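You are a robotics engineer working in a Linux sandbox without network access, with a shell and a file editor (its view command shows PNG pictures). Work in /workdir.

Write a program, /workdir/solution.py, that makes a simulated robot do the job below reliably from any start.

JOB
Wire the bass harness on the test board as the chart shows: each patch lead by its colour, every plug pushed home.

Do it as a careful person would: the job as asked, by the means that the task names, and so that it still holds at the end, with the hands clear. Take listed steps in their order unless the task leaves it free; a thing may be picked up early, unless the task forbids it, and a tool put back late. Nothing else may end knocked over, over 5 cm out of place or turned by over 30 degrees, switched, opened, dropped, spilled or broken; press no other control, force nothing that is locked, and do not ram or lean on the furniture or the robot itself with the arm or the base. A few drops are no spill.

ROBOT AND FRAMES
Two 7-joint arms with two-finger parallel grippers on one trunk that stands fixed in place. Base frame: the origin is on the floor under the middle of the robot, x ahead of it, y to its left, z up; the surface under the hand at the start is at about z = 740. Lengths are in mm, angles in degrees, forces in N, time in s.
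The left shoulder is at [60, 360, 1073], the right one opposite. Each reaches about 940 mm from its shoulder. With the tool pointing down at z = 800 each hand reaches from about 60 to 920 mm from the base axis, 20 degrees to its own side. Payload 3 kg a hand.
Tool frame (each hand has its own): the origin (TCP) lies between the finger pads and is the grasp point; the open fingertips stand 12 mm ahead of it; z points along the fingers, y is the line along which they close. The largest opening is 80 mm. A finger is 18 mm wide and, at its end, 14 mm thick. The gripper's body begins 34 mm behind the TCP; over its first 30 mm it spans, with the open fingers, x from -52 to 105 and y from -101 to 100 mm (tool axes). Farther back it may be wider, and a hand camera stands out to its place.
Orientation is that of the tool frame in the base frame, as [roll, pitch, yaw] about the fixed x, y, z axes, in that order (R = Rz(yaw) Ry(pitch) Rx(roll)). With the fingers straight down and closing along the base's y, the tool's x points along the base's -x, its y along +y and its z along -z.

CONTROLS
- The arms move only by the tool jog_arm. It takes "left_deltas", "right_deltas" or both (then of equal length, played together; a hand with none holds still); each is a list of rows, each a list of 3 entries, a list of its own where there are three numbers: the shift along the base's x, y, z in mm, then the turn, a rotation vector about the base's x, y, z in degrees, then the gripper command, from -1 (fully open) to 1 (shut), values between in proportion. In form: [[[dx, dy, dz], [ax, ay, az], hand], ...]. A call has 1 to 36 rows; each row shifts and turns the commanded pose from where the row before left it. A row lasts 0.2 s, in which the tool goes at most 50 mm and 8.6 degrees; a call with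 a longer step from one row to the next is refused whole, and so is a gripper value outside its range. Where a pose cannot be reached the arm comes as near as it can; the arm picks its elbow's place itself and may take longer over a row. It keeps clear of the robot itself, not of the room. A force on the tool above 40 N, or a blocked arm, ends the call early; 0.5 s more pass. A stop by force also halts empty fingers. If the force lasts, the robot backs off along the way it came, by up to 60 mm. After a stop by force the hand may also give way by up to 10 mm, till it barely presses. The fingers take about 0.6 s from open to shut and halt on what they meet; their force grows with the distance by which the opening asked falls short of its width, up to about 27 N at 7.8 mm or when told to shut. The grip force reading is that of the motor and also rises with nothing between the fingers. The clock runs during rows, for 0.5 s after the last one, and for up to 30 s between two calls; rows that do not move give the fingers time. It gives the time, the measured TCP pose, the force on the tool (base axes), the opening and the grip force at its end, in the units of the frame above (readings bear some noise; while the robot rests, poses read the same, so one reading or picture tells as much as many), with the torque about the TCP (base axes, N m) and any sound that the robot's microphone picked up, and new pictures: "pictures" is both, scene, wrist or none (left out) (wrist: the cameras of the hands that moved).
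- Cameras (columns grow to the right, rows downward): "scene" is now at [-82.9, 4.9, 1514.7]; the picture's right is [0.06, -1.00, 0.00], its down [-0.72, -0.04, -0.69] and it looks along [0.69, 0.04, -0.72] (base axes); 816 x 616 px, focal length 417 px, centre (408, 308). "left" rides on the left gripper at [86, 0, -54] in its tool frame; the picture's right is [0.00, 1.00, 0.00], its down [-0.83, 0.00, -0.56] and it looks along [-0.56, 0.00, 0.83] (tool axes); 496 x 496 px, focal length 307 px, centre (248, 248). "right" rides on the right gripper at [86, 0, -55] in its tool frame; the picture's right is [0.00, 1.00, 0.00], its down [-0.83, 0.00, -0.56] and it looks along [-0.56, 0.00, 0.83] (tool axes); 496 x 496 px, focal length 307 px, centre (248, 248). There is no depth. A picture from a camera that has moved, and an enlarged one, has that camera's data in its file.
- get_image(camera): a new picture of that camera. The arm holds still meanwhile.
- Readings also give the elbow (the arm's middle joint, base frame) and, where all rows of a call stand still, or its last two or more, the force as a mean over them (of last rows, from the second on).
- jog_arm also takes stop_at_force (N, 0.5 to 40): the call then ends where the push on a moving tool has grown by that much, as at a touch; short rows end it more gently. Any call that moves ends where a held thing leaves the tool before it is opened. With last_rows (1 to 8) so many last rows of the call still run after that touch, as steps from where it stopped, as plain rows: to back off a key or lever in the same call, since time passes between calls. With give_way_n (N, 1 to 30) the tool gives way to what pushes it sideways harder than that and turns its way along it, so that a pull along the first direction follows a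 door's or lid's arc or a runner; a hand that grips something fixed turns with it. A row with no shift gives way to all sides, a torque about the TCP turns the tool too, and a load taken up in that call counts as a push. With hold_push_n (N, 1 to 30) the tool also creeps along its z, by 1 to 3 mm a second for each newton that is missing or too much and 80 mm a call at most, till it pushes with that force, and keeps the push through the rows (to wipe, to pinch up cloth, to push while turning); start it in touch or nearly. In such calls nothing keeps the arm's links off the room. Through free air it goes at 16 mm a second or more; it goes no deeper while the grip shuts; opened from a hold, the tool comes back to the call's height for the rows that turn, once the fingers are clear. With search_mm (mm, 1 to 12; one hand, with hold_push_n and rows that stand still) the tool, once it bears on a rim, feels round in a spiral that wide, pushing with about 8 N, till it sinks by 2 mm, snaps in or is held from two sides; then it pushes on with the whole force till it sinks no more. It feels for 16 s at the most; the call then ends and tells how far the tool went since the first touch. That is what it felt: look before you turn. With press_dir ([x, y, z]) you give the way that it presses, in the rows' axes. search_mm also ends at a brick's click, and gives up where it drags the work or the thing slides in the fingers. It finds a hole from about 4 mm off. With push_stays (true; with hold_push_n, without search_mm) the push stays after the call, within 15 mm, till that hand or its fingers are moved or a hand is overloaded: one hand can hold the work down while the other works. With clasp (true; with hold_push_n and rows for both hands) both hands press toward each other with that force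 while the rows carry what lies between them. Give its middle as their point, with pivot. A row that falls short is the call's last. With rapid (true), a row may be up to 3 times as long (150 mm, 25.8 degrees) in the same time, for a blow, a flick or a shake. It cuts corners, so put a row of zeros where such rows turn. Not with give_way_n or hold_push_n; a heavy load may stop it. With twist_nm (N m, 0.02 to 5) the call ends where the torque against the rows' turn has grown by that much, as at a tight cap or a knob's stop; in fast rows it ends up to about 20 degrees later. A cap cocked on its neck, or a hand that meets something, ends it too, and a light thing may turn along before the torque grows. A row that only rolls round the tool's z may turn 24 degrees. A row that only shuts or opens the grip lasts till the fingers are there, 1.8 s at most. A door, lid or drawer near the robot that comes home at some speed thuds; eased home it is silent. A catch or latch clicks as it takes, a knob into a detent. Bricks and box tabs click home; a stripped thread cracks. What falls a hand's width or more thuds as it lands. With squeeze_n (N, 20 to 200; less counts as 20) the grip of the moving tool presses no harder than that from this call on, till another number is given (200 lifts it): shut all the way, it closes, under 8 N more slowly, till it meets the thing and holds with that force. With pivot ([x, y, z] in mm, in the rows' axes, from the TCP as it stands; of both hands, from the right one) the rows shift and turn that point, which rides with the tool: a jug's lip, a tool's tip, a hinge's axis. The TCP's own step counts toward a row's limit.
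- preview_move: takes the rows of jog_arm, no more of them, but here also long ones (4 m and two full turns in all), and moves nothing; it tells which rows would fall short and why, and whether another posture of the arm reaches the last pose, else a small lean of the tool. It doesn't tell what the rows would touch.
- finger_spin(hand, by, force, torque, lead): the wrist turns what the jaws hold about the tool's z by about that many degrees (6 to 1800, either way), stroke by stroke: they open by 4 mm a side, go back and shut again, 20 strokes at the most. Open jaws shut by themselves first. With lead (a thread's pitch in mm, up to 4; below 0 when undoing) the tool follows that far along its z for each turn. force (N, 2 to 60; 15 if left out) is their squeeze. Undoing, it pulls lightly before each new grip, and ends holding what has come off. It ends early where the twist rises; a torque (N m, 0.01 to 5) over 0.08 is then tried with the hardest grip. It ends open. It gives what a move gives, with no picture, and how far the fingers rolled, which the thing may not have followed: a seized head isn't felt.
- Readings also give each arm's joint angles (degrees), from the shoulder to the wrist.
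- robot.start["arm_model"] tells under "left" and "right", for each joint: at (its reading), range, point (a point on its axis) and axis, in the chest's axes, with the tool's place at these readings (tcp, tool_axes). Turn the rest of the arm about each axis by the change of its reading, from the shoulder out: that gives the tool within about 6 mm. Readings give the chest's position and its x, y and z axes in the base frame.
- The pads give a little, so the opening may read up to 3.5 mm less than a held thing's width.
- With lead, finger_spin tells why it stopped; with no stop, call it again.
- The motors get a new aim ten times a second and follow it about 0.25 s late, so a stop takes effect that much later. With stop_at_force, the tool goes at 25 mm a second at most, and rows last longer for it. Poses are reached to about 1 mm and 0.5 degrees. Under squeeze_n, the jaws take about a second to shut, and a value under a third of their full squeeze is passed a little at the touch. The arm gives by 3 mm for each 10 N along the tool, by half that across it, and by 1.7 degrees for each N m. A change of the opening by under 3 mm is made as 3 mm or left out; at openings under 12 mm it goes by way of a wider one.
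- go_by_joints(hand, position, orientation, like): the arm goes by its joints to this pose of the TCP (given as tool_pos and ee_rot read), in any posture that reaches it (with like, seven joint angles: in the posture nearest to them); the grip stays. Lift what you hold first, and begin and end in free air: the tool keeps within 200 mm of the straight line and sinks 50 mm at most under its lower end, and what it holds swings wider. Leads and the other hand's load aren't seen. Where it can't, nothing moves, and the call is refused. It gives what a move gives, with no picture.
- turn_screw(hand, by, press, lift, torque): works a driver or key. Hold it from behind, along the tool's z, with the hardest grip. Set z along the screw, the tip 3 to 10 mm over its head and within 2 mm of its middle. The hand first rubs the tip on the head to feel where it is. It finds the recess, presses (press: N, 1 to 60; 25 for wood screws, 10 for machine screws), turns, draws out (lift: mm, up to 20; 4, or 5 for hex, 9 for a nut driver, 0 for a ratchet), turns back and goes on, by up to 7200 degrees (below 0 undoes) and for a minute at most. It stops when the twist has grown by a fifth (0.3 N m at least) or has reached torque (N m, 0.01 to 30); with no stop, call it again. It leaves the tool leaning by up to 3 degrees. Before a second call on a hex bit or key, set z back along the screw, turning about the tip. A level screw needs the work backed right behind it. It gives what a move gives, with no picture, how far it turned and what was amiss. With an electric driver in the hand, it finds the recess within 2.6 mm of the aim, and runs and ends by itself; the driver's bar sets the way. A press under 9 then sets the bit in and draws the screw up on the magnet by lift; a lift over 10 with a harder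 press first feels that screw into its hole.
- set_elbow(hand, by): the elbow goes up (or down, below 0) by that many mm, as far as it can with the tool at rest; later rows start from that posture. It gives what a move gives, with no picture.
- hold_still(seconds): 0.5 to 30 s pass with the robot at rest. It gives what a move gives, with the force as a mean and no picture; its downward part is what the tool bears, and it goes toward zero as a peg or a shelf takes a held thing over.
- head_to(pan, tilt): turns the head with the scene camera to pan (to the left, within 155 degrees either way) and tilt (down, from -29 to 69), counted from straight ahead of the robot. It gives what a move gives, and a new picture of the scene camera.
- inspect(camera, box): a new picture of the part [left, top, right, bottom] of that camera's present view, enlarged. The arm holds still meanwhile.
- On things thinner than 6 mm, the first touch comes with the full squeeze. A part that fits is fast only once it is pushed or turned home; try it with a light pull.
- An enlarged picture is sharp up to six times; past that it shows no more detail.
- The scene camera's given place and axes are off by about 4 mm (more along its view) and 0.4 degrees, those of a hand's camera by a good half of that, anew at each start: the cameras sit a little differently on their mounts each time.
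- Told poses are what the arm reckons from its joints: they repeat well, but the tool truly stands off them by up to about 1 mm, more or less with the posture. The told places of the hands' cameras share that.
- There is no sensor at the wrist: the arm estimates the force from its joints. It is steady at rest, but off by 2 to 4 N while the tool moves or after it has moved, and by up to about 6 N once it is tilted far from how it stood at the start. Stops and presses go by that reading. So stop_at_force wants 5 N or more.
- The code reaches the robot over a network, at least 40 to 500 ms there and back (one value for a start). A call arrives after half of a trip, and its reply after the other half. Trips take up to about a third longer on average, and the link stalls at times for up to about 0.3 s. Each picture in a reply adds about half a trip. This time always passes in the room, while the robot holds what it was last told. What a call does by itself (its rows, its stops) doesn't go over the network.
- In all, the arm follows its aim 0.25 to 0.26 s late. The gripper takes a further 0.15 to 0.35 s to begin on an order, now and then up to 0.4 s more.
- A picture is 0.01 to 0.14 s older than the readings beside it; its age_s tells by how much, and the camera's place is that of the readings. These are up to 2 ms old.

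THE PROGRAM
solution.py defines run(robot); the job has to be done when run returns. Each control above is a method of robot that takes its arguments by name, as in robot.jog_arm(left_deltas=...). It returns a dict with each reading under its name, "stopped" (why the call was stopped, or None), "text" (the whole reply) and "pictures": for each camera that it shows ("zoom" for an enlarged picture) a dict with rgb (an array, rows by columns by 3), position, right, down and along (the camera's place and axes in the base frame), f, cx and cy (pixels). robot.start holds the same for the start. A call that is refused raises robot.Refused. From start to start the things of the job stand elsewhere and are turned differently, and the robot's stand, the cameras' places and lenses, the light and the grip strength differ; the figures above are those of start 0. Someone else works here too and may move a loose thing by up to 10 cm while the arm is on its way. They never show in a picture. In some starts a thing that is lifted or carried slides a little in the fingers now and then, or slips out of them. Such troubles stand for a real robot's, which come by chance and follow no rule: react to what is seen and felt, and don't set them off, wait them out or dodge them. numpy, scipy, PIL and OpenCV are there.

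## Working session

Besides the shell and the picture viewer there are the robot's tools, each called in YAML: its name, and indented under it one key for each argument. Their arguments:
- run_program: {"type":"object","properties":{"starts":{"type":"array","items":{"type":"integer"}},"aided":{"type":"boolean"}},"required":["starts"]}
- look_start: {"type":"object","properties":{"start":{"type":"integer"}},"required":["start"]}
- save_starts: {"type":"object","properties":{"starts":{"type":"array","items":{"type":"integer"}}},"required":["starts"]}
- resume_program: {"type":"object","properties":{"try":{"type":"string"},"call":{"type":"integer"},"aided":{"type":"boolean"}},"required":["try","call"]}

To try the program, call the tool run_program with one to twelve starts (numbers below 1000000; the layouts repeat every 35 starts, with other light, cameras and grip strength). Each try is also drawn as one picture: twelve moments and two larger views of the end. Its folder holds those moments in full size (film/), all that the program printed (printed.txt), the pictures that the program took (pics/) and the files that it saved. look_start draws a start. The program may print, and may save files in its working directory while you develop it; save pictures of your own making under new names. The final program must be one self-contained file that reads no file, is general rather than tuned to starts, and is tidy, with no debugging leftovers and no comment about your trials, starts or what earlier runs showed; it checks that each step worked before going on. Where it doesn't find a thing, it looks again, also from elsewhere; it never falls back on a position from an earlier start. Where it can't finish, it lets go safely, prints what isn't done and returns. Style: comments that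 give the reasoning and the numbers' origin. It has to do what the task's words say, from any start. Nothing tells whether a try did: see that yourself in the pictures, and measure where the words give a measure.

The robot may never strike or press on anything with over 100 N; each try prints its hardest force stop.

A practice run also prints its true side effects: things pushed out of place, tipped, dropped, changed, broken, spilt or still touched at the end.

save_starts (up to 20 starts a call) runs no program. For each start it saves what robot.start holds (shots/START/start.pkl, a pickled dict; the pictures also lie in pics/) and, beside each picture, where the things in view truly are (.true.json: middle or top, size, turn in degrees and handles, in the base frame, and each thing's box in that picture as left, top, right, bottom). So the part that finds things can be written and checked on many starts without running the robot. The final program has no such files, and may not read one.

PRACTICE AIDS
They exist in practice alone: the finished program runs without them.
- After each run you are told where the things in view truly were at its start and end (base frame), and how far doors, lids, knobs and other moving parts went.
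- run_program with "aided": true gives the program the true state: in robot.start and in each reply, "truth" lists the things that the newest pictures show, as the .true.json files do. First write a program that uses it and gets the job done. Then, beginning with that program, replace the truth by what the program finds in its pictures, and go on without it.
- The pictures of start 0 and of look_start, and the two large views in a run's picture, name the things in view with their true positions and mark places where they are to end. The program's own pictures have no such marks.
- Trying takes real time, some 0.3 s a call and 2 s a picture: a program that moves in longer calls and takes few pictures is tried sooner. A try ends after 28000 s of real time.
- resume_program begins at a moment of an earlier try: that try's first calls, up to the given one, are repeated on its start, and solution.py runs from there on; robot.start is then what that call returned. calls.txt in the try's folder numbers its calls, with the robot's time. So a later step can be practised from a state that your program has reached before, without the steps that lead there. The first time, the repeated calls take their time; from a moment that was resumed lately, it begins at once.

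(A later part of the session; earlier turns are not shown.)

```bash
cd /workdir && ls && wc -l src/*.py && cat src/p6_job.py
```

```text
boards.pkl
frames.pkl
pics
runs
shots
solution.py
src
src_019
src_026
src_027
start0
tools
v
   27 src/debug.py
  178 src/p1_model.py
  149 src/p2_see.py
  205 src/p3_leads.py
  142 src/p4_close.py
  202 src/p5_arm.py
  820 src/p6_job.py
 1723 total


# ==== The job ===================================================================================

PITCH = 15.0                    # lean of the hand that holds a plug, so that its body clears the blocks
GRIP_BACK = 3.0                 # the fingers stand this far behind the barrel's middle, off the socket
PIN_GRIP = 27.0                 # from there to where they miss the barrel by 2 mm and take the pin
BARREL_WIDTHS = (9.0, 12.0)     # what the opening may read on the 11 mm barrel, as the pads give
PIN_WIDTHS = (0.7, 12.0)        # and on a pin, or on the barrel's very end
PLUG_OPEN = 23.0                # opening that fits between plugs 36 mm apart
CORD_RELEASE = 70.0             # opening that frees a laid cord
PLUG_U = -96.0                  # plugs are laid here: room for the hand, yet the loop on the table
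SLOTS = np.arange(-480.0, 481, 5)       # the v at which they may be laid, well within the table
HANG, HANG_BACK = 380.0, 58.0   # a lead that hangs from one plug ends this far under and behind the TCP


@dataclass
class Pinch:
    """A way to take a cord."""
    arm: Arm
    pose: np.ndarray
    opening: float                              # on the way down
    k: int                                      # which of the cord's points
    weak: bool                                  # leaning fingers get a flat cord by a mere corner


@dataclass
class Grip:
    """A way to take a plug."""
    arm: Arm
    pose: np.ndarray
    opening: float                              # on the way down
    widths: tuple                               # what it has to read once shut


def box_round(points, margin):
    """A level box (x from, to, y from, to) round these points."""
    low, high = np.min(points, 0) - margin, np.max(points, 0) + margin
    return low[0], high[0], low[1], high[1]


def footprint(pose, opening, along=FINGER_HALF + 1.5):
    """Points on the table that the fingers sweep as they shut."""
    across = opening / 2 + FINGER_THICK + 1
    a, b = np.meshgrid(np.arange(-along, along + 0.1, 1.5), np.arange(-across, across, 1.5))
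    middle = on_tool(pose, [0, 0, FINGER_END - 3])
    return middle + np.outer(a, heading(pose[3])) + np.outer(b, heading(pose[3] + 90))


class Job:
    def __init__(self, robot):
        self.robot = robot
        self.arms = [Arm(robot, hand) for hand in HANDS]
        self.board = self.chart = self.wiring = None
        self.scene_error = Rotation.identity()  # of the head camera, from the board seen by both kinds
        self.whole = None                       # that camera's last whole picture
        self.leads = {}                         # colour: the lead as last seen
        self.clutter = {}                       # colour: points of it that the head camera saw
        self.laid = {}                          # colour: where its loose plugs lie ready
        self.seated = set()                     # sockets with their plug home
        self.proud = {}                         # socket: how far its plug stands off from home
        self.sockets = {}                       # (hand, socket): its place as that hand measured it

    # ---- getting about ---------------------------------------------------------------------

    def board_pose(self, u, v, height, pitch):
        """A pose that faces the board squarely."""
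        return pose_of(self.board.to_base([u, v, height]), self.board.yaw, pitch)

    def room(self, pose, opening):
        """How far the hand stays from the board and the chart, and its body from the table. The
        fingers' hull is drawn generously, so they may come 3 mm nearer."""
        body = on_tool(pose, BODY_POINTS)
        fingers = clearance(on_tool(pose, finger_points(opening)), self.board, self.chart).min()
        return min(fingers + 3, clearance(body, self.board, self.chart).min(), body[:, 2].min() - TABLE - 8)

    def travel(self, arm, pose, **options):
        """Flies there once the other arm is parked, so that the two never meet."""
        for other in self.arms:
            if other is not arm:
                self.park(other)
        self.fly(arm, pose, **options)

    def fly(self, arm, pose, **options):
        """Up, over and down, no higher than it takes to clear everything. Till the chart is known,
        the hands only go before the board."""
        for height in TABLE + np.arange(85, 400, 45):
            a, b = (raised(end, max(height - end[2], 0)) for end in (arm.aim, pose))
            if self.chart is None or all(self.room(each, arm.opening) > 10 for each in np.linspace(a, b, 14)):
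                break
        arm.go(a, b, pose, **options)

    def park(self, arm):
        arm.untwist()
        if not arm.parked():
            self.fly(arm, arm.home)

    def viewpoint(self, target, height, turn=0.0, arms=None):
        """An arm and a pose from which its camera looks down on the target from this height, as
        steeply as the reach allows, with the target clear of the fingers."""
        choices, slants, yaws = [], (5, 15, 25, 35, 45), (0, -30, 30, -60, 60)
        for arm, slant, yaw in itertools.product(arms or self.arms, slants, yaws):
            # The camera looks 34 degrees ahead of the fingers; the target is put 8 short of that.
            pose = pose_of([0, 0, 0], turn + yaw, slant - 26)
            camera = [*target[:2], TABLE + height] - height * np.tan(np.radians(slant)) * heading(pose[3])
            pose[:3] = camera - on_tool(pose, CAMERA)
            slack = arm.slack(pose)
            if slack > 35 and self.room(pose, 80) > 45:
                choices.append((slant + abs(yaw) / 4 - slack / 60, len(choices), arm, pose))
        if not choices:
            raise Failed("no hand can look there")
        return min(choices)[2:]

    def covers(self):
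        """What hides the table from a camera, or would be taken for a loose plug."""
        plugs = [socket_place(self.board, k) + corners(-39, 0, -8, 8, -7, 7) @ self.board.axes()
                 for k in self.seated]
        return [chart_corners(self.chart)] + plugs

    def top_view(self, view, box, z=TABLE + 4):
        return TopView(view, box, z, block_corners(self.board))

    # ---- first look ------------------------------------------------------------------------

    def scene(self):
        """The head camera's picture, with the arms out of the way."""
        for arm in self.arms:
            self.park(arm)
        self.whole = View(self.robot.get_image(camera="scene")["pictures"]["scene"], turn=self.scene_error)
        return self.whole

    def scene_part(self, points, hidden=()):
        """The enlarged part of that picture that holds these points."""
        picture = self.robot.inspect(camera="scene", box=zoom_box(self.whole, points))["pictures"]["zoom"]
        return View(picture, hidden, turn=self.scene_error)

    def scenes(self, sought):
        """That picture, and then others with the head turned, for as long as something is sought."""
        yield self.scene()
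        for pan, tilt in ((-12, 40), (12, 48), (0, 44)):
            self.robot.head_to(pan=pan, tilt=tilt)
            yield self.scene()
        raise Failed(f"the {sought} can't be made out")

    def prepare(self):
        """Finds the board, which is screwed down, and reads the chart."""
        for whole in self.scenes("board"):
            self.board = find_board(self.scene_part(corners(520, 820, -440, 380, TABLE, TABLE + 80)))
            try:
                if self.board:
                    self.measure_board(whole.place)
                    break
            except Failed as trouble:
                print(f"Trying again: {trouble}.")
        for whole in self.scenes("chart"):
            chart = find_chart(whole, self.board)
            if chart:
                view = self.scene_part(chart_corners(chart))
                self.chart = find_chart(view, self.board, chart) or chart
                self.wiring = read_chart(view, self.chart)
            if self.wiring:
                break

    def measure_board(self, head):
        """The hands measure the board's two ends. That also tells how the head camera sits askew;
        one degree of that is 20 mm on the table."""
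        self.sockets.clear()
        seen, ends = [socket_place(self.board, socket) for socket in (0, 7)], []
        for arm, socket in zip(self.arms, (0, 7)):
            self.calibrate(arm)
            ends.append(self.measure_socket(arm, socket, 24))
        row, middle = ends[0] - ends[1], np.mean(ends, 0)
        if abs(np.linalg.norm(row) - np.ptp(SOCKET_V)) > 8:
            raise Failed("the board's ends don't fit together")
        self.board = Frame(middle[0], middle[1], np.degrees(np.arctan2(-row[0], row[1])))
        true = [socket_place(self.board, socket) for socket in (0, 7)]
        self.scene_error = Rotation.align_vectors(true - head, seen - head)[0]
        DEBUG(self, "prepared", self.board.x, self.board.y, self.board.yaw, np.mean(true, 0) - np.mean(seen, 0), self.scene_error.as_rotvec(degrees=True))

    def calibrate(self, arm):
        """Looks at the fingertips against the bare table."""
        arm.opening = 50.0
        for v in (70, -20, 150):
            self.travel(arm, pose_of(self.board.to_base([-190, arm.side * v, 85]), 0, -15), rest=2)
            view = arm.zoom(on_tool(arm.pose(), corners(-9, 9, -42, 42, -10, 14)))
            arm.camera_error = camera_error(view, arm.pose(), arm.width())
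            if arm.camera_error is not None:
                return
        raise Failed(f"the {arm.hand} hand's camera doesn't show its fingertips")

    def measure_socket(self, arm, socket, spread=6.0):
        """A socket's place as seen from nearly the pose in which this hand will push the plug
        in, so that the arm's own errors drop out. The ring's size gives its distance."""
        if (arm.hand, socket) in self.sockets:
            return self.sockets[arm.hand, socket]
        guess, half = socket_place(self.board, socket), spread + RING_R + 1.5
        for back, up in ((55, 14), (80, 35)):
            arm.opening = 44.0                  # the ring then shows between the fingers
            self.travel(arm, self.board_pose(-back, SOCKET_V[socket], SOCKET_UP + up, PITCH), rest=2)
            view = arm.zoom(guess + corners(0, 0, -half, half, -half, half))
            ring = find_ring(view, self.board, guess, spread)
            if ring is not None:
                self.sockets[arm.hand, socket] = ring
                return ring
        raise Failed(f"socket {socket + 1} doesn't show")

    def survey(self):
        """Where all leads lie, by the head camera, one half of the table at a time."""
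        self.chart = find_chart(self.scene(), self.board) or self.chart
        self.leads = {colour: Lead() for colour in COLOURS}
        self.clutter = {colour: np.zeros((0, 3)) for colour in COLOURS}
        for side in (1, -1):
            area = self.board.to_base(corners(-290, 300, -130 * side, 630 * side, 0, 0))
            top = self.top_view(self.scene_part(area, self.covers()), box_round(area, 0))
            for colour in COLOURS:
                lead = top.lead(colour)
                self.leads[colour] = max(self.leads[colour], lead,
                                         key=lambda each: (len(each.plugs), len(each.cord)))
                self.clutter[colour] = np.vstack([self.clutter[colour], lead.points()])

    def open_sockets(self, colour):
        return [socket for socket in self.wiring[colour] if socket not in self.seated]

    # ---- laying a lead out -----------------------------------------------------------------

    def examine(self, colour, attempt):
        """The lead in space, from three pictures taken above it. Where the head camera didn't
        find it, it is sought first behind the board, which hides that part of the table, and then
        all round. Each attempt looks from another side."""
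        lead = self.leads[colour]
        if lead.plugs:
            # Part of the cord may be hidden; it then most likely runs on behind the plugs.
            points = np.vstack([lead.points()] + [plug.at(np.array([-60.0, -130])) for plug in lead.plugs])
            targets = [(points.min(0) + points.max(0)) / 2]
        else:
            targets = [self.board.to_base([u, v, 0]) for u, v in
                       ((70, 230), (70, -230), (70, 0), (-110, 170), (-110, -170), (0, 430), (0, -430))]
        for target in targets:
            try:
                arm, pose = self.viewpoint(target, 330, (0, 1, -1)[attempt % 3] * -50 * np.sign(target[1]))
            except Failed:
                continue
            arm.opening = 80.0
            self.travel(arm, pose, rest=2)
            box = box_round([target], 230)
            top = self.top_view(arm.look(self.covers()), box)
            if top.plugs(colour):
                more = []
                for aside in (50, -50):         # 10 mm of height then shifts the cord by some 2 mm
                    arm.go(moved(pose, aside * heading(pose[3] + 90) - 30 * heading(pose[3])), rest=2)
                    more.append(self.top_view(arm.look(self.covers()), box))
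                self.leads[colour] = top.lead(colour, more)
                return top
        raise Failed(f"the {colour} lead is nowhere to be seen")

    def burdens(self, colour, top):
        """For each other loose lead: how much it burdens this one, and this one it."""
        lead = top.lead(colour)
        others = {other: top.lead(other) for other in COLOURS
                  if other != colour and len(self.open_sockets(other)) == 2}
        return {other: (lead.burden(each), each.burden(lead)) for other, each in others.items()}

    def plan_pinch(self, colour, top, attempt):
        """The best way to pinch the cord near its middle, or None: with the fingers across it,
        only this cord between them, and the hand clear of the board and the chart. Later attempts
        aim beside the middle, so that the plugs will lie one behind the other. All costs are
        counted like millimetres off that aim."""
        lead, others, choices = self.leads[colour], top.others(colour), []
        own = lead.points()
        ideal = min(lead.run.max(initial=0), CORD_LONG / 2) if len(lead.plugs) == 2 else CORD_LONG / 2
        ideal -= (0, 0, 25, 0, 25, 110)[attempt % 6]
        ways = list(itertools.product((0, -22, 22), (0, -18, 18, -32, 32), (22.0, 13.0)))
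        for k in np.flatnonzero((lead.run > 20) & (lead.run < CORD_LONG - 20))[::2]:
            point, course = lead.cord[k], lead.course(k)
            along = np.degrees(np.arctan2(course[1], course[0]))
            overhang = 2 * max(TABLE_FRONT - 10 - self.board.to_local(point)[0], 0)     # it sags there
< truncated lines 300-582 >
...enings)
        for askew, pitch, opening in sorted(ways, key=lambda way: abs(way[0]) + 2 * way[1] - way[2]):
            # The fingertips stand on the table, with the pads at the same place at any pitch.
            back = GRIP_BACK + 9 * (np.sin(np.radians(pitch)) - np.sin(np.radians(PITCH)))
            place = plug.at(PIN_GRIP if by_pin else 0.0) - back * heading(plug.yaw + askew)
            pose = pose_of([*place[:2], TABLE + tip_drop(pitch)], plug.yaw + askew, pitch)
            opening += 0.35 * abs(askew)        # the plug then lies aslant between the 18 mm pads
            spot = footprint(pose, opening, FINGER_HALF + 2)
            beside = spot[abs((spot - plug.place) @ heading(plug.yaw + 90)) > BARREL_R + 4]
            crowd = (np.r_[top.value(strangers, spot), top.value(top.maps[colour], beside)] > 0.6).sum()
            # The bare pin of the other plug shows in no colour's map.
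            on_pin = any(distance(spot, twin.at(BARREL_HALF + np.arange(PIN[colour]))) < 2 for twin in twins)
            room = min(self.room(raised(pose, up), opening) for up in (0, 35, 70))
            poses = [pose] if socket is None else [pose, self.socket_pose(socket, 20)]
            slack = {arm: min(map(arm.slack, poses)) for arm in self.arms}
            arm = max(self.arms, key=lambda arm: slack[arm] + 30 * (slack[arm] > 0 and not arm.parked()))
            if crowd < 8 and not on_pin and room > 6 and slack[arm] > 0:
                DEBUG(self, "grip", socket, arm.hand, askew, pitch, opening, crowd, room, arm.slack(pose), by_pin)
                return Grip(arm, pose, opening, PIN_WIDTHS if by_pin else BARREL_WIDTHS)
        DEBUG(self, "no grip", socket, crowd, on_pin, room, by_pin)
        return None

    def choose_plug(self, colour, plugs, top):
        """The plug to take next, its socket, whether the other end has to be laid anew, and the
        grip; or None."""
        sockets, choices = self.open_sockets(colour), []
        plugs = sorted(plugs, key=lambda plug: -self.board.to_local(plug.place)[1])
        for k, socket in itertools.product(range(len(plugs)), sockets):
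            # The shortest way disturbs the other plug least, unless it takes the cord over that plug.
            cost = abs(SOCKET_V[socket] - self.board.to_local(plugs[k].place)[1])
            anew, others = len(sockets) == 2, plugs[:k] + plugs[k + 1:]
            if anew and others and socket == sockets[k]:
                # The other may stay if it points at the board, with a finger's room from this
                # socket, yet near enough for the cord not to drag it.
                u, v, _ = self.board.to_local(others[0].place)
                outward, turned = (SOCKET_V[socket] - v) * (1 - 2 * k), wrap(others[0].yaw - self.board.yaw)
                anew = not (-180 < u < -45 and 33 < outward < 210 and abs(turned) < 70)
            if anew:
                cost = 1000 + cost / 10 + self.place_beside(colour, socket)[0]
            choices.append((cost, k, socket, anew, others))
        for _, k, socket, anew, others in sorted(choices):
            grip = self.plan_grip(colour, plugs[k], others, top, socket)
            if grip:
                return plugs[k], socket, anew, grip
        return None

    def plug_in(self, colour):
        """Puts one of a lead's loose plugs into its socket. If none lies fit to be taken, the
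        lead is marked to be laid out anew."""
        plugs, top = self.look_for_plugs(colour)
        DEBUG(self, "plugs", colour, *[np.r_[self.board.to_local(p.place)[:2], p.yaw, 10 * p.score] for p in plugs], top=top, lead=Lead(plugs))
        choice = self.choose_plug(colour, plugs, top)
        if not choice:
            del self.laid[colour]
            return
        plug, socket, anew, grip = choice
        self.measure_socket(grip.arm, socket)
        self.take_plug(colour, plug, grip)
        if anew:
            self.lay_other_end(colour, grip.arm, self.place_beside(colour, socket)[1], SOCKET_V[socket])
        self.push_home(grip.arm, colour, socket)
        if not anew:
            self.laid[colour] = next((each for each in plugs if each is not plug), plug).place

    def take_plug(self, colour, plug, grip):
        """Grips a plug and lifts it. A last look from just above tells if it has been moved meanwhile."""
        arm, pose = grip.arm, grip.pose
        arm.opening = grip.opening
        self.travel(arm, raised(pose, 42), rest=2)
        top = TopView(arm.look(), box_round([plug.place], 70), TABLE + BARREL_R)
        shown = top.value(top.maps[colour], plug.at(np.arange(-6.0, 15, 4))[:, None]
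                          + np.array([[-2], [2]]) * heading(plug.yaw + 90))
        DEBUG(self, "hover", int(100 * np.median(shown)), top=top)
        if np.median(shown) < 0.2:
            raise Failed(f"the {colour} plug isn't where it was")
        self.touch_down(arm, pose)
        self.shut_on_plug(arm, colour, grip.widths)
        arm.go(raised(arm.aim, 15), step=8, rest=0)
        arm.go(raised(arm.aim, SOCKET_UP + 5), step=22, rest=0)

    def shut_on_plug(self, arm, colour, widths=BARREL_WIDTHS):
        arm.grip(0.0)
        DEBUG(self, "shut", arm.width())
        if not widths[0] < arm.width() < widths[1]:
            raise Failed(f"the fingers missed the {colour} plug")

    def pose_for(self, hold, pin_tip):
        """The pose that holds the plug level and square to the board with its tip at this place."""
        tip, pitch = hold
        return pose_of(pin_tip - tool_axes(self.board.yaw, pitch) @ tip, self.board.yaw, pitch)

    def planned_hold(self, colour, pitch):
        """A hold is the pin's tip in the tool frame and the pitch at which the plug is level.
        This is the one that a plug lying flat on the table gives."""
        tip = [GRIP_BACK + BARREL_HALF + PIN[colour], 0, BARREL_R - tip_drop(pitch)]
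        return tip @ tool_axes(0, pitch), pitch

    def measure_hold(self, arm, colour):
        """The true hold; a plug may have been taken tilted, or have slid."""
        pose = arm.pose()
        if arm.width() < BARREL_WIDTHS[0]:
            raise Failed(f"the {colour} plug slipped out of the fingers")
        view = arm.zoom(on_tool(pose, corners(-22, 26, -10, 10, -2, 14)))
        found = find_held_plug(view, pose, colour)
        DEBUG(self, "held", found and found[0] - pose[:3], found and found[1], arm.width(), view=view, arm=arm, colour=colour)
        if not found:
            raise Failed(f"the {colour} plug doesn't show between the fingers")
        middle, tilt = found
        # Slid back, the fingers would meet the board too soon; slid forward, the pads hide the
        # rim. Past these pitches the hand's body would meet the board, or its camera the cords.
        ahead, pitch = (middle - pose[:3]) @ heading(pose[3]), pose[4] - tilt
        if not (-1.2 < ahead < 7 and abs(tilt) < 18 and 3 < pitch < 35):
            raise Failed(f"the {colour} plug sits badly in the fingers")
        axis = np.cos(np.radians(tilt)) * heading(pose[3]) + [0, 0, np.sin(np.radians(tilt))]
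        return (middle + (BARREL_HALF + PIN[colour]) * axis - pose[:3]) @ tool_axes(*pose[3:]), pitch

    def push_home(self, arm, colour, socket):
        """Pushes the held plug in till it is heard to snap. The socket's funnel takes a pin that
        is 1.5 mm off; after a miss the plug is measured again, then aimed round about."""
        hole, (forward, left, up) = self.sockets[arm.hand, socket], self.board.axes()
        hold = self.planned_hold(colour, arm.set_down_at[4])
        # From here the camera sees the plug against the board's dark face, below the bright ring.
        stand_off = hole - 40 * forward - 6 * up
        pose = self.pose_for(hold, stand_off)
        arm.go(raised(pose, max(arm.aim[2] - pose[2], 0)), pose, step=22, rest=2)
        for aside, higher in ((0, 0), (0, 0), (0, 1.3), (0, -1.3), (1.3, 0), (-1.3, 0)):
            hold = self.measure_hold(arm, colour)
            mouth = self.pose_for(hold, hole + aside * left + higher * up)
            arm.go(moved(mouth, -12 * forward), moved(mouth, -4 * forward), step=10)
            arm.settle(moved(mouth, -4 * forward))
            start = arm.aim
            # Plugs snap at about 15 N and slide in the fingers at 27 N. The arm gives under
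            # that push, so it is aimed 9 mm past home and stopped by the force.
            arm.move(moved(start, (4 + PIN[colour] + 9) * forward), step=0.8, stop_at_force=22)
            DEBUG(self, "push", socket, bool(arm.reply["stopped"]), arm.heard("snap"), arm.pose() - moved(mouth, PIN[colour] * forward), arm.force())
            if arm.heard("snap"):
                self.seated.add(socket)
                arm.move(moved(arm.pose(), -0.5 * forward))
                arm.grip(19.0)
                arm.go(moved(arm.aim, -3 * forward), moved(arm.aim, 40 * up - 8 * forward), step=10, rest=0)
                return
            arm.go(start, step=3, rest=0)
            arm.go(self.pose_for(hold, stand_off), step=10, rest=2)
        raise Failed(f"the {colour} plug won't go into socket {socket + 1}")

    def unplug(self, colour, arm, socket):
        """Takes a plug that stands in its socket and draws it straight out."""
        forward, gap = heading(self.board.yaw), self.proud.pop(socket, 0.0)
        hole = self.sockets.setdefault((arm.hand, socket), socket_place(self.board, socket))
        pose = self.pose_for(self.planned_hold(colour, PITCH), hole + (PIN[colour] - gap) * forward)
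        arm.opening = PLUG_OPEN
        self.travel(arm, raised(pose, 35))
        arm.go(pose, step=4, stop_at_force=9)
        self.shut_on_plug(arm, colour)
        arm.set_down_at = self.board_pose(PLUG_U, SOCKET_V[socket], tip_drop(PITCH), PITCH)
        self.seated.discard(socket)
        arm.go(moved(pose, -28 * forward), step=2, rest=0)
        DEBUG(self, "unplugged", socket, arm.width(), arm.heard("pop"))

    def push_again(self, colour, socket):
        """For a plug that stands in its socket but isn't home."""
        arm = max(self.arms, key=lambda arm: arm.slack(self.socket_pose(socket)))
        self.unplug(colour, arm, socket)
        self.push_home(arm, colour, socket)

    def start_over(self, colour):
        """For a lead with one plug home and the other where it can't be taken or seen. The drawn
        plug goes into the lead's other socket if that leaves clearly more room for its twin."""
        self.survey()
        seated = self.seated.intersection(self.wiring[colour]).pop()
        socket = min(self.wiring[colour], key=lambda k: self.place_beside(colour, k)[0] + 40 * (k != seated))
        arm = max(self.arms, key=lambda arm: min(arm.slack(self.socket_pose(k)) for k in (socket, seated)))
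        if socket != seated:
            self.measure_socket(arm, socket)
        self.unplug(colour, arm, seated)
        self.lay_other_end(colour, arm, self.place_beside(colour, socket)[1], SOCKET_V[socket])
        self.push_home(arm, colour, socket)

    def check_sockets(self, colours):
        """Looks down on these leads' sockets and notes which plugs are home, and which stand proud."""
        colour_of = {socket: colour for colour in colours for socket in self.wiring[colour]}
        for half in (range(4), range(4, 8)):
            sockets = [socket for socket in half if socket in colour_of]
            if not sockets:
                continue
            holes = np.array([socket_place(self.board, socket) for socket in sockets])
            arm, pose = self.viewpoint((holes[0] + holes[-1]) / 2 - 45 * heading(self.board.yaw), 250)
            arm.opening = 80.0
            self.travel(arm, pose, rest=2)
            view = arm.zoom(holes[:, None] + corners(-55, 5, -12, 12, 0, 0))
            DEBUG(self, "check", sockets, view=view, arm=arm, colour="all")
            for socket, hole in zip(sockets, holes):
                home = Plug(hole - BARREL_HALF * heading(self.board.yaw), self.board.yaw)
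                shift = barrel_shift(view, colour_of[socket], home, 1 - PIN[colour_of[socket]], 6)
                self.seated.discard(socket)
                self.proud.pop(socket, None)
                if shift is not None and shift > -2.5:  # the measure itself errs by 1.5 mm
                    self.seated.add(socket)
                elif shift is not None:
                    self.proud[socket] = -shift

    # ---- the whole -------------------------------------------------------------------------

    def let_go(self):
        """Sets down what the hands hold, opens them and lifts them clear."""
        for arm in self.arms:
            if arm.holds():
                above = raised(arm.set_down_at, max(arm.aim[2] - arm.set_down_at[2], 0))
                arm.move(above, raised(arm.set_down_at, 2), step=5, stop_at_force=12)
            if not arm.parked():
                arm.grip(max(arm.opening, 20.0))
                arm.move(raised(arm.aim, 45), step=14)

    def wire(self, colour):
        """Does whichever step a lead needs next, till both its plugs are home."""
        layings = troubles = 0
        doubt = False
        while (doubt or self.open_sockets(colour)) and layings + troubles < 12:
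            proud = [socket for socket in self.wiring[colour] if socket in self.proud]
            try:
                if doubt:
                    self.check_sockets([colour])
                    doubt = False
                elif proud:
                    self.push_again(colour, proud[0])
                elif colour in self.laid:
                    self.plug_in(colour)
                elif len(self.open_sockets(colour)) == 1:
                    layings += 1
                    self.start_over(colour)
                else:
                    layings += 1
                    self.lay_out(colour, layings - 1)
            except (Failed, self.robot.Refused) as trouble:
                print(f"Trying again: {trouble}.")
                DEBUG(self, "TROUBLE", str(trouble))
                troubles += 1
                # Once a hand has been at its sockets, only a look tells what is in them.
                doubt = any(socket in self.wiring[colour] for _, socket in self.sockets)
                if troubles % 3 == 0:           # the way it lies may be what is wrong
                    self.laid.pop(colour, None)
                self.let_go()


def run(robot):
    job = Job(robot)
    try:
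        job.prepare()
        for _ in range(3):
            for colour in COLOURS:
                job.wire(colour)
            job.check_sockets(COLOURS)
            if len(job.seated) == len(SOCKET_V):
                break
        for arm in job.arms:
            job.park(arm)
    except (Failed, robot.Refused) as trouble:
        print(f"Stopped: {trouble}.")
        job.let_go()
    undone = [colour for colour in COLOURS if not job.wiring or job.open_sockets(colour)]
    print(f"Not done, these leads aren't home: {', '.join(undone)}." if undone
          else "All eight plugs are home.")
```

```bash
cd /workdir && sed -n 285,470p src/p6_job.py
```

```text
            # The fingertips go past the cord, or till they touch what it lies on.
            point = lead.cord[k]
            pose = pose_of(point, yaw, pitch)
            pose[:3] -= (FINGER_END - 3) * tool_axes(*pose[3:])[:, 2]
            on_base = clearance(point - [0, 0, 7], self.board, self.chart) < 4
            floor = TABLE + (BASE[4] if on_base and point[2] > TABLE + BASE[4] - 2 else 0)
            pose[2] = max(point[2] - 5, floor) + tip_drop(pitch)
            arm = max(self.arms, key=lambda arm: arm.slack(pose))
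            if arm.slack(pose) < 0:
                continue
            spot = footprint(pose, opening)
            cost += 4 * (top.value(others, spot) > 0.45).sum() + abs(wrap(yaw)) / 40
            foreign = own[np.linalg.norm(own - point, axis=1) > 13]
            cost += 40 * (distance(footprint(pose, opening, FINGER_HALF), foreign) < 1.2)
            if cost >= best[0]:
                continue
            room = min(self.room(raised(pose, up), opening) for up in (3.5, 30, 60, 100))
            cost += 2 * max(14 - room, 0)
            if room > 6 and cost < best[0]:
                best = (cost, Pinch(arm, pose, opening, k, weak=pitch != 0 and point[2] < floor + 7))
        return best[1]

    def take_cord(self, colour, pinch):
        """Pinches the cord, after a last look from just above, as it may have been moved."""
        lead, arm, pose, k = self.leads[colour], pinch.arm, pinch.pose, pinch.k
        arm.opening = pinch.opening
        self.travel(arm, raised(pose, 32), rest=2)
        piece = lead.cord[np.linalg.norm(lead.cord - lead.cord[k], axis=1) < 9]
        view = arm.look()
        if view.sees(piece).all():
            top = TopView(view, box_round(piece, 50), lead.cord[k, 2])
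            shifts = np.arange(-7, 7.1, 0.5)[:, None] * heading(pose[3] + 90)
            found = top.value(top.maps[colour], piece + shifts[:, None]).mean(1)
            found = np.convolve(found, np.ones(5) / 5, "same")
            if found.max() < 0.25:
                raise Failed(f"the {colour} cord isn't where it was")
            pose = moved(pose, shifts[(found - 0.01 * np.linalg.norm(shifts, axis=1)).argmax()])
        self.touch_down(arm, pose)
        arm.grip(0.0)
        DEBUG(self, "pinched", arm.width(), arm.pose() - pose)
        if not arm.holds() or arm.width() > 4.8:        # more than one cord
            raise Failed(f"the fingers missed the {colour} cord")

    def touch_down(self, arm, pose):
        """Lowers the open fingers to a light touch on the table, or to 4 mm under the pose. After
        a stop by force the hand barely presses, so the fingers can slide. A stop takes 0.25 s,
        so the last stretch goes at 3.5 mm a second."""
        arm.go(raised(pose, 9), step=14)
        arm.aim = arm.pose()
        rows = arm.rows_to(raised(pose, 3), 1.6) + arm.rows_to(raised(pose, -4), 0.7) + arm.still(1)
        if arm.jog(rows, stop_at_force=6) and arm.pose()[2] > pose[2] + 3:
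            raise Failed("the fingers came down on something")

    def wanted_slot(self, colour):
        """The v at which a lead is best laid out: near its sockets, but beside the loops that
        the leads before it will make, and beside those of them that have yet to be laid out."""
        taken = []                              # middle and half width; a laid lead needs some 85 mm
        for each in COLOURS:
            ends = [SOCKET_V[socket] for socket in self.wiring[each]]
            cost = abs(SLOTS - np.mean(ends)) + sum(1e3 * (abs(SLOTS - v) < half) for v, half in taken)
            if each == colour:
                return SLOTS[cost.argmin()]
            taken.append((np.mean(ends), np.ptp(ends) / 2 + 85))
            if self.open_sockets(each):
                taken.append((SLOTS[cost.argmin()], 115))

    def crowding(self, colour):
        """A function that tells how much a strip of table (u from, to, v from, to) lacks of the
        38 mm that it should keep from the other leads, so that fingers fit in between."""
        others = [self.board.to_local(self.clutter[other]) for other in COLOURS if other != colour]
        for other in COLOURS:
            if other != colour and not self.open_sockets(other):
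                ends = [SOCKET_V[socket] for socket in self.wiring[other]]
                others.append(lattice(-170, -40, min(ends), max(ends), 0, 0, 15))
        tree = spatial.cKDTree(np.vstack(others + [[[1e4, 1e4, 0]]])[:, :2])
        return lambda *strip: max(38 - tree.query(lattice(*strip, 0, 0, 12)[:, :2])[0].min(), 0)

    def free_places(self, colour, leg):
        """Where a lead's plugs may be laid, as (u, v), best first. They lie 70 mm apart, with
        `leg` mm of cord behind them; a long leg needs the deeper table beside the board."""
        crowd, want = self.crowding(colour), self.wanted_slot(colour)
        places = [(u, v) for u, v in itertools.product((PLUG_U, PLUG_U + 25, 0.0, 60.0), SLOTS)
                  if (u < -50 or abs(v) > BASE[3] + 75) and u - leg > TABLE_FRONT - 35]
        return sorted(places, key=lambda at: abs(at[1] - want) + abs(at[0] - PLUG_U)
                      + 9 * crowd(at[0] - 120, at[0] + 25, at[1] - 35, at[1] + 35))

    def plan_laying(self, colour, arm, yaw, leg):
        """The poses that lay a hanging lead down, and where its plugs will be. The hand sinks and
        draws back at once, so the plugs tip over with their pins toward the board; these touch
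        11 mm ahead of the barrels. The nearer a plug is to the fingers, the farther they have to
        stay from the table's edge, or it would drop over and drag the lead along."""
        high, least_u = leg + 40, -150 - 0.75 * (CORD_LONG - leg)
        # The hand's way, as shares of that height: nearly a straight slope, which keeps the cord taut.
        back, up = np.array([(0, 1), (0.12, 0.83), (0.32, 0.64), (0.57, 0.38), (0.86, 0.1)]).T
        # The top of the loop lies across the way it is drawn.
        yaws = sorted(self.board.yaw + np.array([90, -90]), key=lambda each: abs(each - yaw))
        for (u, v), lean, yaw in itertools.product(self.free_places(colour, leg), (0, 15, 30), yaws):
            # A leaning hand reaches farther across; it comes upright as it sinks.
            way = zip(np.maximum(u + 11 - back * high, least_u), np.maximum(up * high, 25),
                      -lean * arm.side * np.sign(yaw) * up)
            poses = [pose_of(self.board.to_base([at, v, z]), yaw, pitch) for at, z, pitch in way]
            if all(arm.slack(pose) > 0 and self.room(pose, CORD_RELEASE) > 10 for pose in poses):
                return poses, self.board.to_base([u, v, 0])
        raise Failed(f"there is no room to lay the {colour} lead down")

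    def lay_out(self, colour, attempt, waiting=()):
        """Brings a loose lead to where its plugs can be taken, after any lead that lies on it. A
        plain, free loop that upright fingers can pinch on the table goes by the middle of its cord,
        anything else rather by a plug. `waiting` names the leads under it that led here."""
        self.survey()
        top = self.examine(colour, attempt)
        for other, (borne, given) in self.burdens(colour, top).items():
            if borne > given and other not in waiting and attempt < 4:
                self.lay_out(other, attempt, (*waiting, colour))
                self.survey()
                top = self.examine(colour, attempt)
                break
        lead, pinch = self.leads[colour], self.plan_pinch(colour, top, attempt)
        plain = (pinch and lead.open_loop() and lead.run[pinch.k] > CORD_LONG / 2 - 30
                 and pinch.pose[4] == 0 and self.board.to_local(pinch.pose[:3])[0] > TABLE_FRONT
                 and all(borne < 60 for borne, _ in self.burdens(colour, top).values()))
        DEBUG(self, "lead", colour, len(lead.plugs), len(lead.cord), lead.run.max(initial=0), lead.open_loop(), str(self.burdens(colour, top)), plain, top=top, lead=lead)
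        # Whatever didn't work, the next attempt goes another way.
        if attempt % 3 != (0 if plain else 2) and self.lay_by_plug(colour, top):
            return
        if not pinch:
            raise Failed(f"the {colour} lead's cord can't be reached")
        if pinch.weak and self.drag_clear(colour, pinch):
            self.lay_out(colour, attempt, waiting)
        else:
            DEBUG(self, "pinch whole", pinch.arm.hand, pinch.pose, pinch.opening, lead.run[pinch.k], pinch.weak, top=top, lead=lead, k=pinch.k)
            self.lay_by_cord(colour, pinch)

    def drag_clear(self, colour, pinch):
        """A weak pinch won't carry a lead, but will drag it out along the table to where the hand
        can stand upright, 80 mm from everything. False if it is there already, or can't get there."""
        arm, point, start = pinch.arm, self.leads[colour].cord[pinch.k], raised(pinch.pose, 8)
        if clearance(point, self.board, self.chart) > 60:
            return False
        outward = np.sign(self.board.to_local(point)[1])
        for way, angle in itertools.product(range(40, 260, 20), (120, 90, 150, 180)):
            shift = way * heading(self.board.yaw + outward * angle)
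            end = moved(start, shift)
            if (clearance(point + shift, self.board, self.chart) > 80 and self.board.to_local(end[:3])[0] > -180
                    and arm.slack(end) > 0
                    and all(self.room(each, pinch.opening) > 6 for each in np.linspace(start, end, 14))):
                DEBUG(self, "drag", arm.hand, pinch.pose, way, angle)
                self.take_cord(colour, pinch)
                arm.go(raised(arm.aim, 8), end, step=5, stop_at_force=15)
                if arm.lost_hold():
                    raise Failed(f"the {colour} cord slipped out of the fingers")
                arm.set_down_at = moved(pinch.pose, shift)
                self.let_go()
                return True
        return False

    def lay_by_cord(self, colour, pinch):
        """Lays a lead out by its cord. When that fails with the fingers at the cord, it may
        hang behind a pad and would be carried off over the floor; so the open hand still goes the
        whole way, which wipes it off on the table."""
        arm, run = pinch.arm, self.leads[colour].run[pinch.k]
        path, middle = self.plan_laying(colour, arm, pinch.pose[3], max(run, CORD_LONG - run))
        try:
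            self.take_cord(colour, pinch)
            self.carry(colour, arm, path)
        except Failed:
            if arm.aim[2] < pinch.pose[2] + 20 or arm.holds():
                self.let_go()
                self.carry(colour, arm, path)
                self.release_cord(colour, arm)
            raise
        self.release_cord(colour, arm)
        self.laid[colour] = middle

    def release_cord(self, colour, arm):
        """A springy loop may rise round the finger that stands inside it, and catch behind the
        pad. So the fingers open wide and move on into the loop before they rise, and farther
        if the cord still shows on them."""
        low = arm.aim
        arm.grip(CORD_RELEASE)
        for forward in (30, 60, 90):
            inside = moved(low, forward * heading(self.board.yaw))
            arm.move(low, inside, raised(inside, 70), step=20)
            if not cord_on_pads(arm.look(), arm.pose(), arm.width(), colour):
                break
```

```bash
cd /workdir && sed -n 470,590p src/p6_job.py
```

```text
    def lay_by_plug(self, colour, top):
        """Lays a lead out by one of its plugs; False if none can be taken. Two barrels may leave
        no room for a finger between them where the thin pins still do."""
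        plugs = self.leads[colour].plugs
        for by_pin, plug in itertools.product((False, True), [plug for plug in plugs if not plug.aloft]):
            twins = [twin for twin in plugs if twin is not plug]
            grip = self.plan_grip(colour, plug, twins, top, by_pin=by_pin)
            if not grip:
                continue
            # The cord remembers its bend, so the plugs keep their sides.
            half = 35 * (np.sign((plug.place - (twins or plugs)[0].place) @ heading(plug.yaw + 90)) or 1)
            for u, v in self.free_places(colour, 0):
                path = self.hanging_path(v - half, v + half, PITCH)
                if u == PLUG_U and min(map(grip.arm.slack, path)) > -25:    # so little does no harm
                    self.take_plug(colour, plug, grip)
                    self.lay_other_end(colour, grip.arm, v - half, v + half)
                    self.let_go()
                    self.laid[colour] = self.board.to_base([PLUG_U - 20, v, 0])
                    return True
        return False

    def carry(self, colour, arm, path):
        """Takes a held lead straight up till it hangs free, then before the board and along it,
        and down the path. Should it slip, it falls far from the table's edge. A cord that has
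        caught on something mustn't be torn, so the lift stops at 15 N."""
        self.laid.pop(colour, None)
        u, v, _ = self.board.to_local(arm.aim[:3])
        over = 95 if u > -25 and abs(v) < BASE[3] + 70 else 45      # the board is 84 mm high
        up = arm.within_reach(raised(arm.aim, path[0][2] + over - arm.aim[2]))
        u, v = self.board.to_local(path[0][:3])[0], self.board.to_local(up[:3])[1]
        front = pose_of(self.board.to_base([min(u, PLUG_U + 11), v, up[2] - TABLE]), *up[3:])
        arm.go(up, step=5, rest=0, stop_at_force=15)
        if not arm.lost_hold():
            arm.go(arm.within_reach(front), arm.within_reach(raised(path[0], 45)), step=28, rest=4)
        if arm.lost_hold():
            raise Failed(f"the {colour} lead slipped out of the fingers")
        arm.set_down_at = pose_of([*path[-1][:2], TABLE + tip_drop(path[-1][4])], *path[-1][3:])
        arm.go(*path, step=18)

    def place_beside(self, colour, socket):
        """The cost and the v of the best place for a lead's other plug while one is in this
        socket: free, on the side of its own socket, and a natural loop's 80 mm away."""
        crowd, v = self.crowding(colour), SOCKET_V[socket]
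        side = np.sign(SOCKET_V[sum(self.wiring[colour]) - socket] - v)
        return min((abs(side * (at - v) - 80) / 2 + 9 * crowd(PLUG_U - 60, PLUG_U + 25, at, at), at)
                   for at in v + np.r_[-160:-59:5, 60:161:5])

    def hanging_path(self, far, held, pitch):
        """As plan_laying, for a lead that hangs from a plug: it lays the other plug at v = far
        and comes round in a loop to v = held."""
        drawn = [self.board_pose(PLUG_U + 11 + HANG_BACK - back, far, HANG - down, pitch)
                 for back, down in ((0, 0), (25, 36), (67, 76), (120, 130), (150, 165))]
        return drawn + [self.board_pose(PLUG_U, held, 90, pitch)]

    def lay_other_end(self, colour, arm, far, held):
        """Lets the whole lead hang from the held plug, which undoes any tangle, and lays it anew."""
        DEBUG(self, "hang", far, held, arm.hand)
        path = self.hanging_path(far, held, arm.aim[4])
        self.carry(colour, arm, [arm.within_reach(pose) for pose in path])
        self.laid[colour] = self.board.to_base([PLUG_U - 20, far, 0])

    # ---- plugging in -----------------------------------------------------------------------

    def socket_pose(self, socket, back=0.0):
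        return self.board_pose(-back, SOCKET_V[socket], SOCKET_UP, PITCH)

    def look_for_plugs(self, colour):
        """The loose plugs of a lead that was laid out, and the top view. A second look is from
        higher up, and nearer to a seated plug, which may have drawn the other after it."""
        target, sockets = self.laid[colour], self.open_sockets(colour)
        arm = max(self.arms, key=lambda arm: min(arm.slack(self.socket_pose(sockets[0])),
                                                 arm.slack(pose_of(target, 0, PITCH)) - 20))
        for height in (200, 330):
            arm, pose = self.viewpoint(target, height, arms=[arm])
            arm.opening = 80.0
            self.travel(arm, pose, rest=2)
            top = self.top_view(arm.look(self.covers()), box_round([target], 0.75 * height), TABLE + BARREL_R)
            plugs = top.plugs(colour, len(sockets))
            if len(plugs) == len(sockets):
                break
            for socket in self.seated.intersection(self.wiring[colour]):
                target = (target + self.board.to_base([PLUG_U, SOCKET_V[socket], 0])) / 2
        return plugs, top

    def plan_grip(self, colour, plug, twins, top, socket=None, by_pin=False):
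        """A way to take this plug, or None. The hand may stand askew to keep its body off the
        board, as the fingers turn the light plug straight."""
        strangers, openings = top.others(colour), (12.0,) if by_pin else (PLUG_OPEN, 17.0)
        ways = itertools.product((0, -10, 10, -20, 20), (PITCH, PITCH + 8), openings)
        for askew, pitch, opening in sorted(ways, key=lambda way: abs(way[0]) + 2 * way[1] - way[2]):
            # The fingertips stand on the table, with the pads at the same place at any pitch.
            back = GRIP_BACK + 9 * (np.sin(np.radians(pitch)) - np.sin(np.radians(PITCH)))
            place = plug.at(PIN_GRIP if by_pin else 0.0) - back * heading(plug.yaw + askew)
            pose = pose_of([*place[:2], TABLE + tip_drop(pitch)], plug.yaw + askew, pitch)
            opening += 0.35 * abs(askew)        # the plug then lies aslant between the 18 mm pads
            spot = footprint(pose, opening, FINGER_HALF + 2)
            beside = spot[abs((spot - plug.place) @ heading(plug.yaw + 90)) > BARREL_R + 4]
            crowd = (np.r_[top.value(strangers, spot), top.value(top.maps[colour], beside)] > 0.6).sum()
            # The bare pin of the other plug shows in no colour's map.
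            on_pin = any(distance(spot, twin.at(BARREL_HALF + np.arange(PIN[colour]))) < 2 for twin in twins)
            room = min(self.room(raised(pose, up), opening) for up in (0, 35, 70))
            poses = [pose] if socket is None else [pose, self.socket_pose(socket, 20)]
            slack = {arm: min(map(arm.slack, poses)) for arm in self.arms}
            arm = max(self.arms, key=lambda arm: slack[arm] + 30 * (slack[arm] > 0 and not arm.parked()))
            if crowd < 8 and not on_pin and room > 6 and slack[arm] > 0:
                DEBUG(self, "grip", socket, arm.hand, askew, pitch, opening, crowd, room, arm.slack(pose), by_pin)
                return Grip(arm, pose, opening, PIN_WIDTHS if by_pin else BARREL_WIDTHS)
        DEBUG(self, "no grip", socket, crowd, on_pin, room, by_pin)
        return None

    def choose_plug(self, colour, plugs, top):
        """The plug to take next, its socket, whether the other end has to be laid anew, and the
        grip; or None."""
        sockets, choices = self.open_sockets(colour), []
        plugs = sorted(plugs, key=lambda plug: -self.board.to_local(plug.place)[1])
        for k, socket in itertools.product(range(len(plugs)), sockets):
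            # The shortest way disturbs the other plug least, unless it takes the cord over that plug.
            cost = abs(SOCKET_V[socket] - self.board.to_local(plugs[k].place)[1])
            anew, others = len(sockets) == 2, plugs[:k] + plugs[k + 1:]
            if anew and others and socket == sockets[k]:
```

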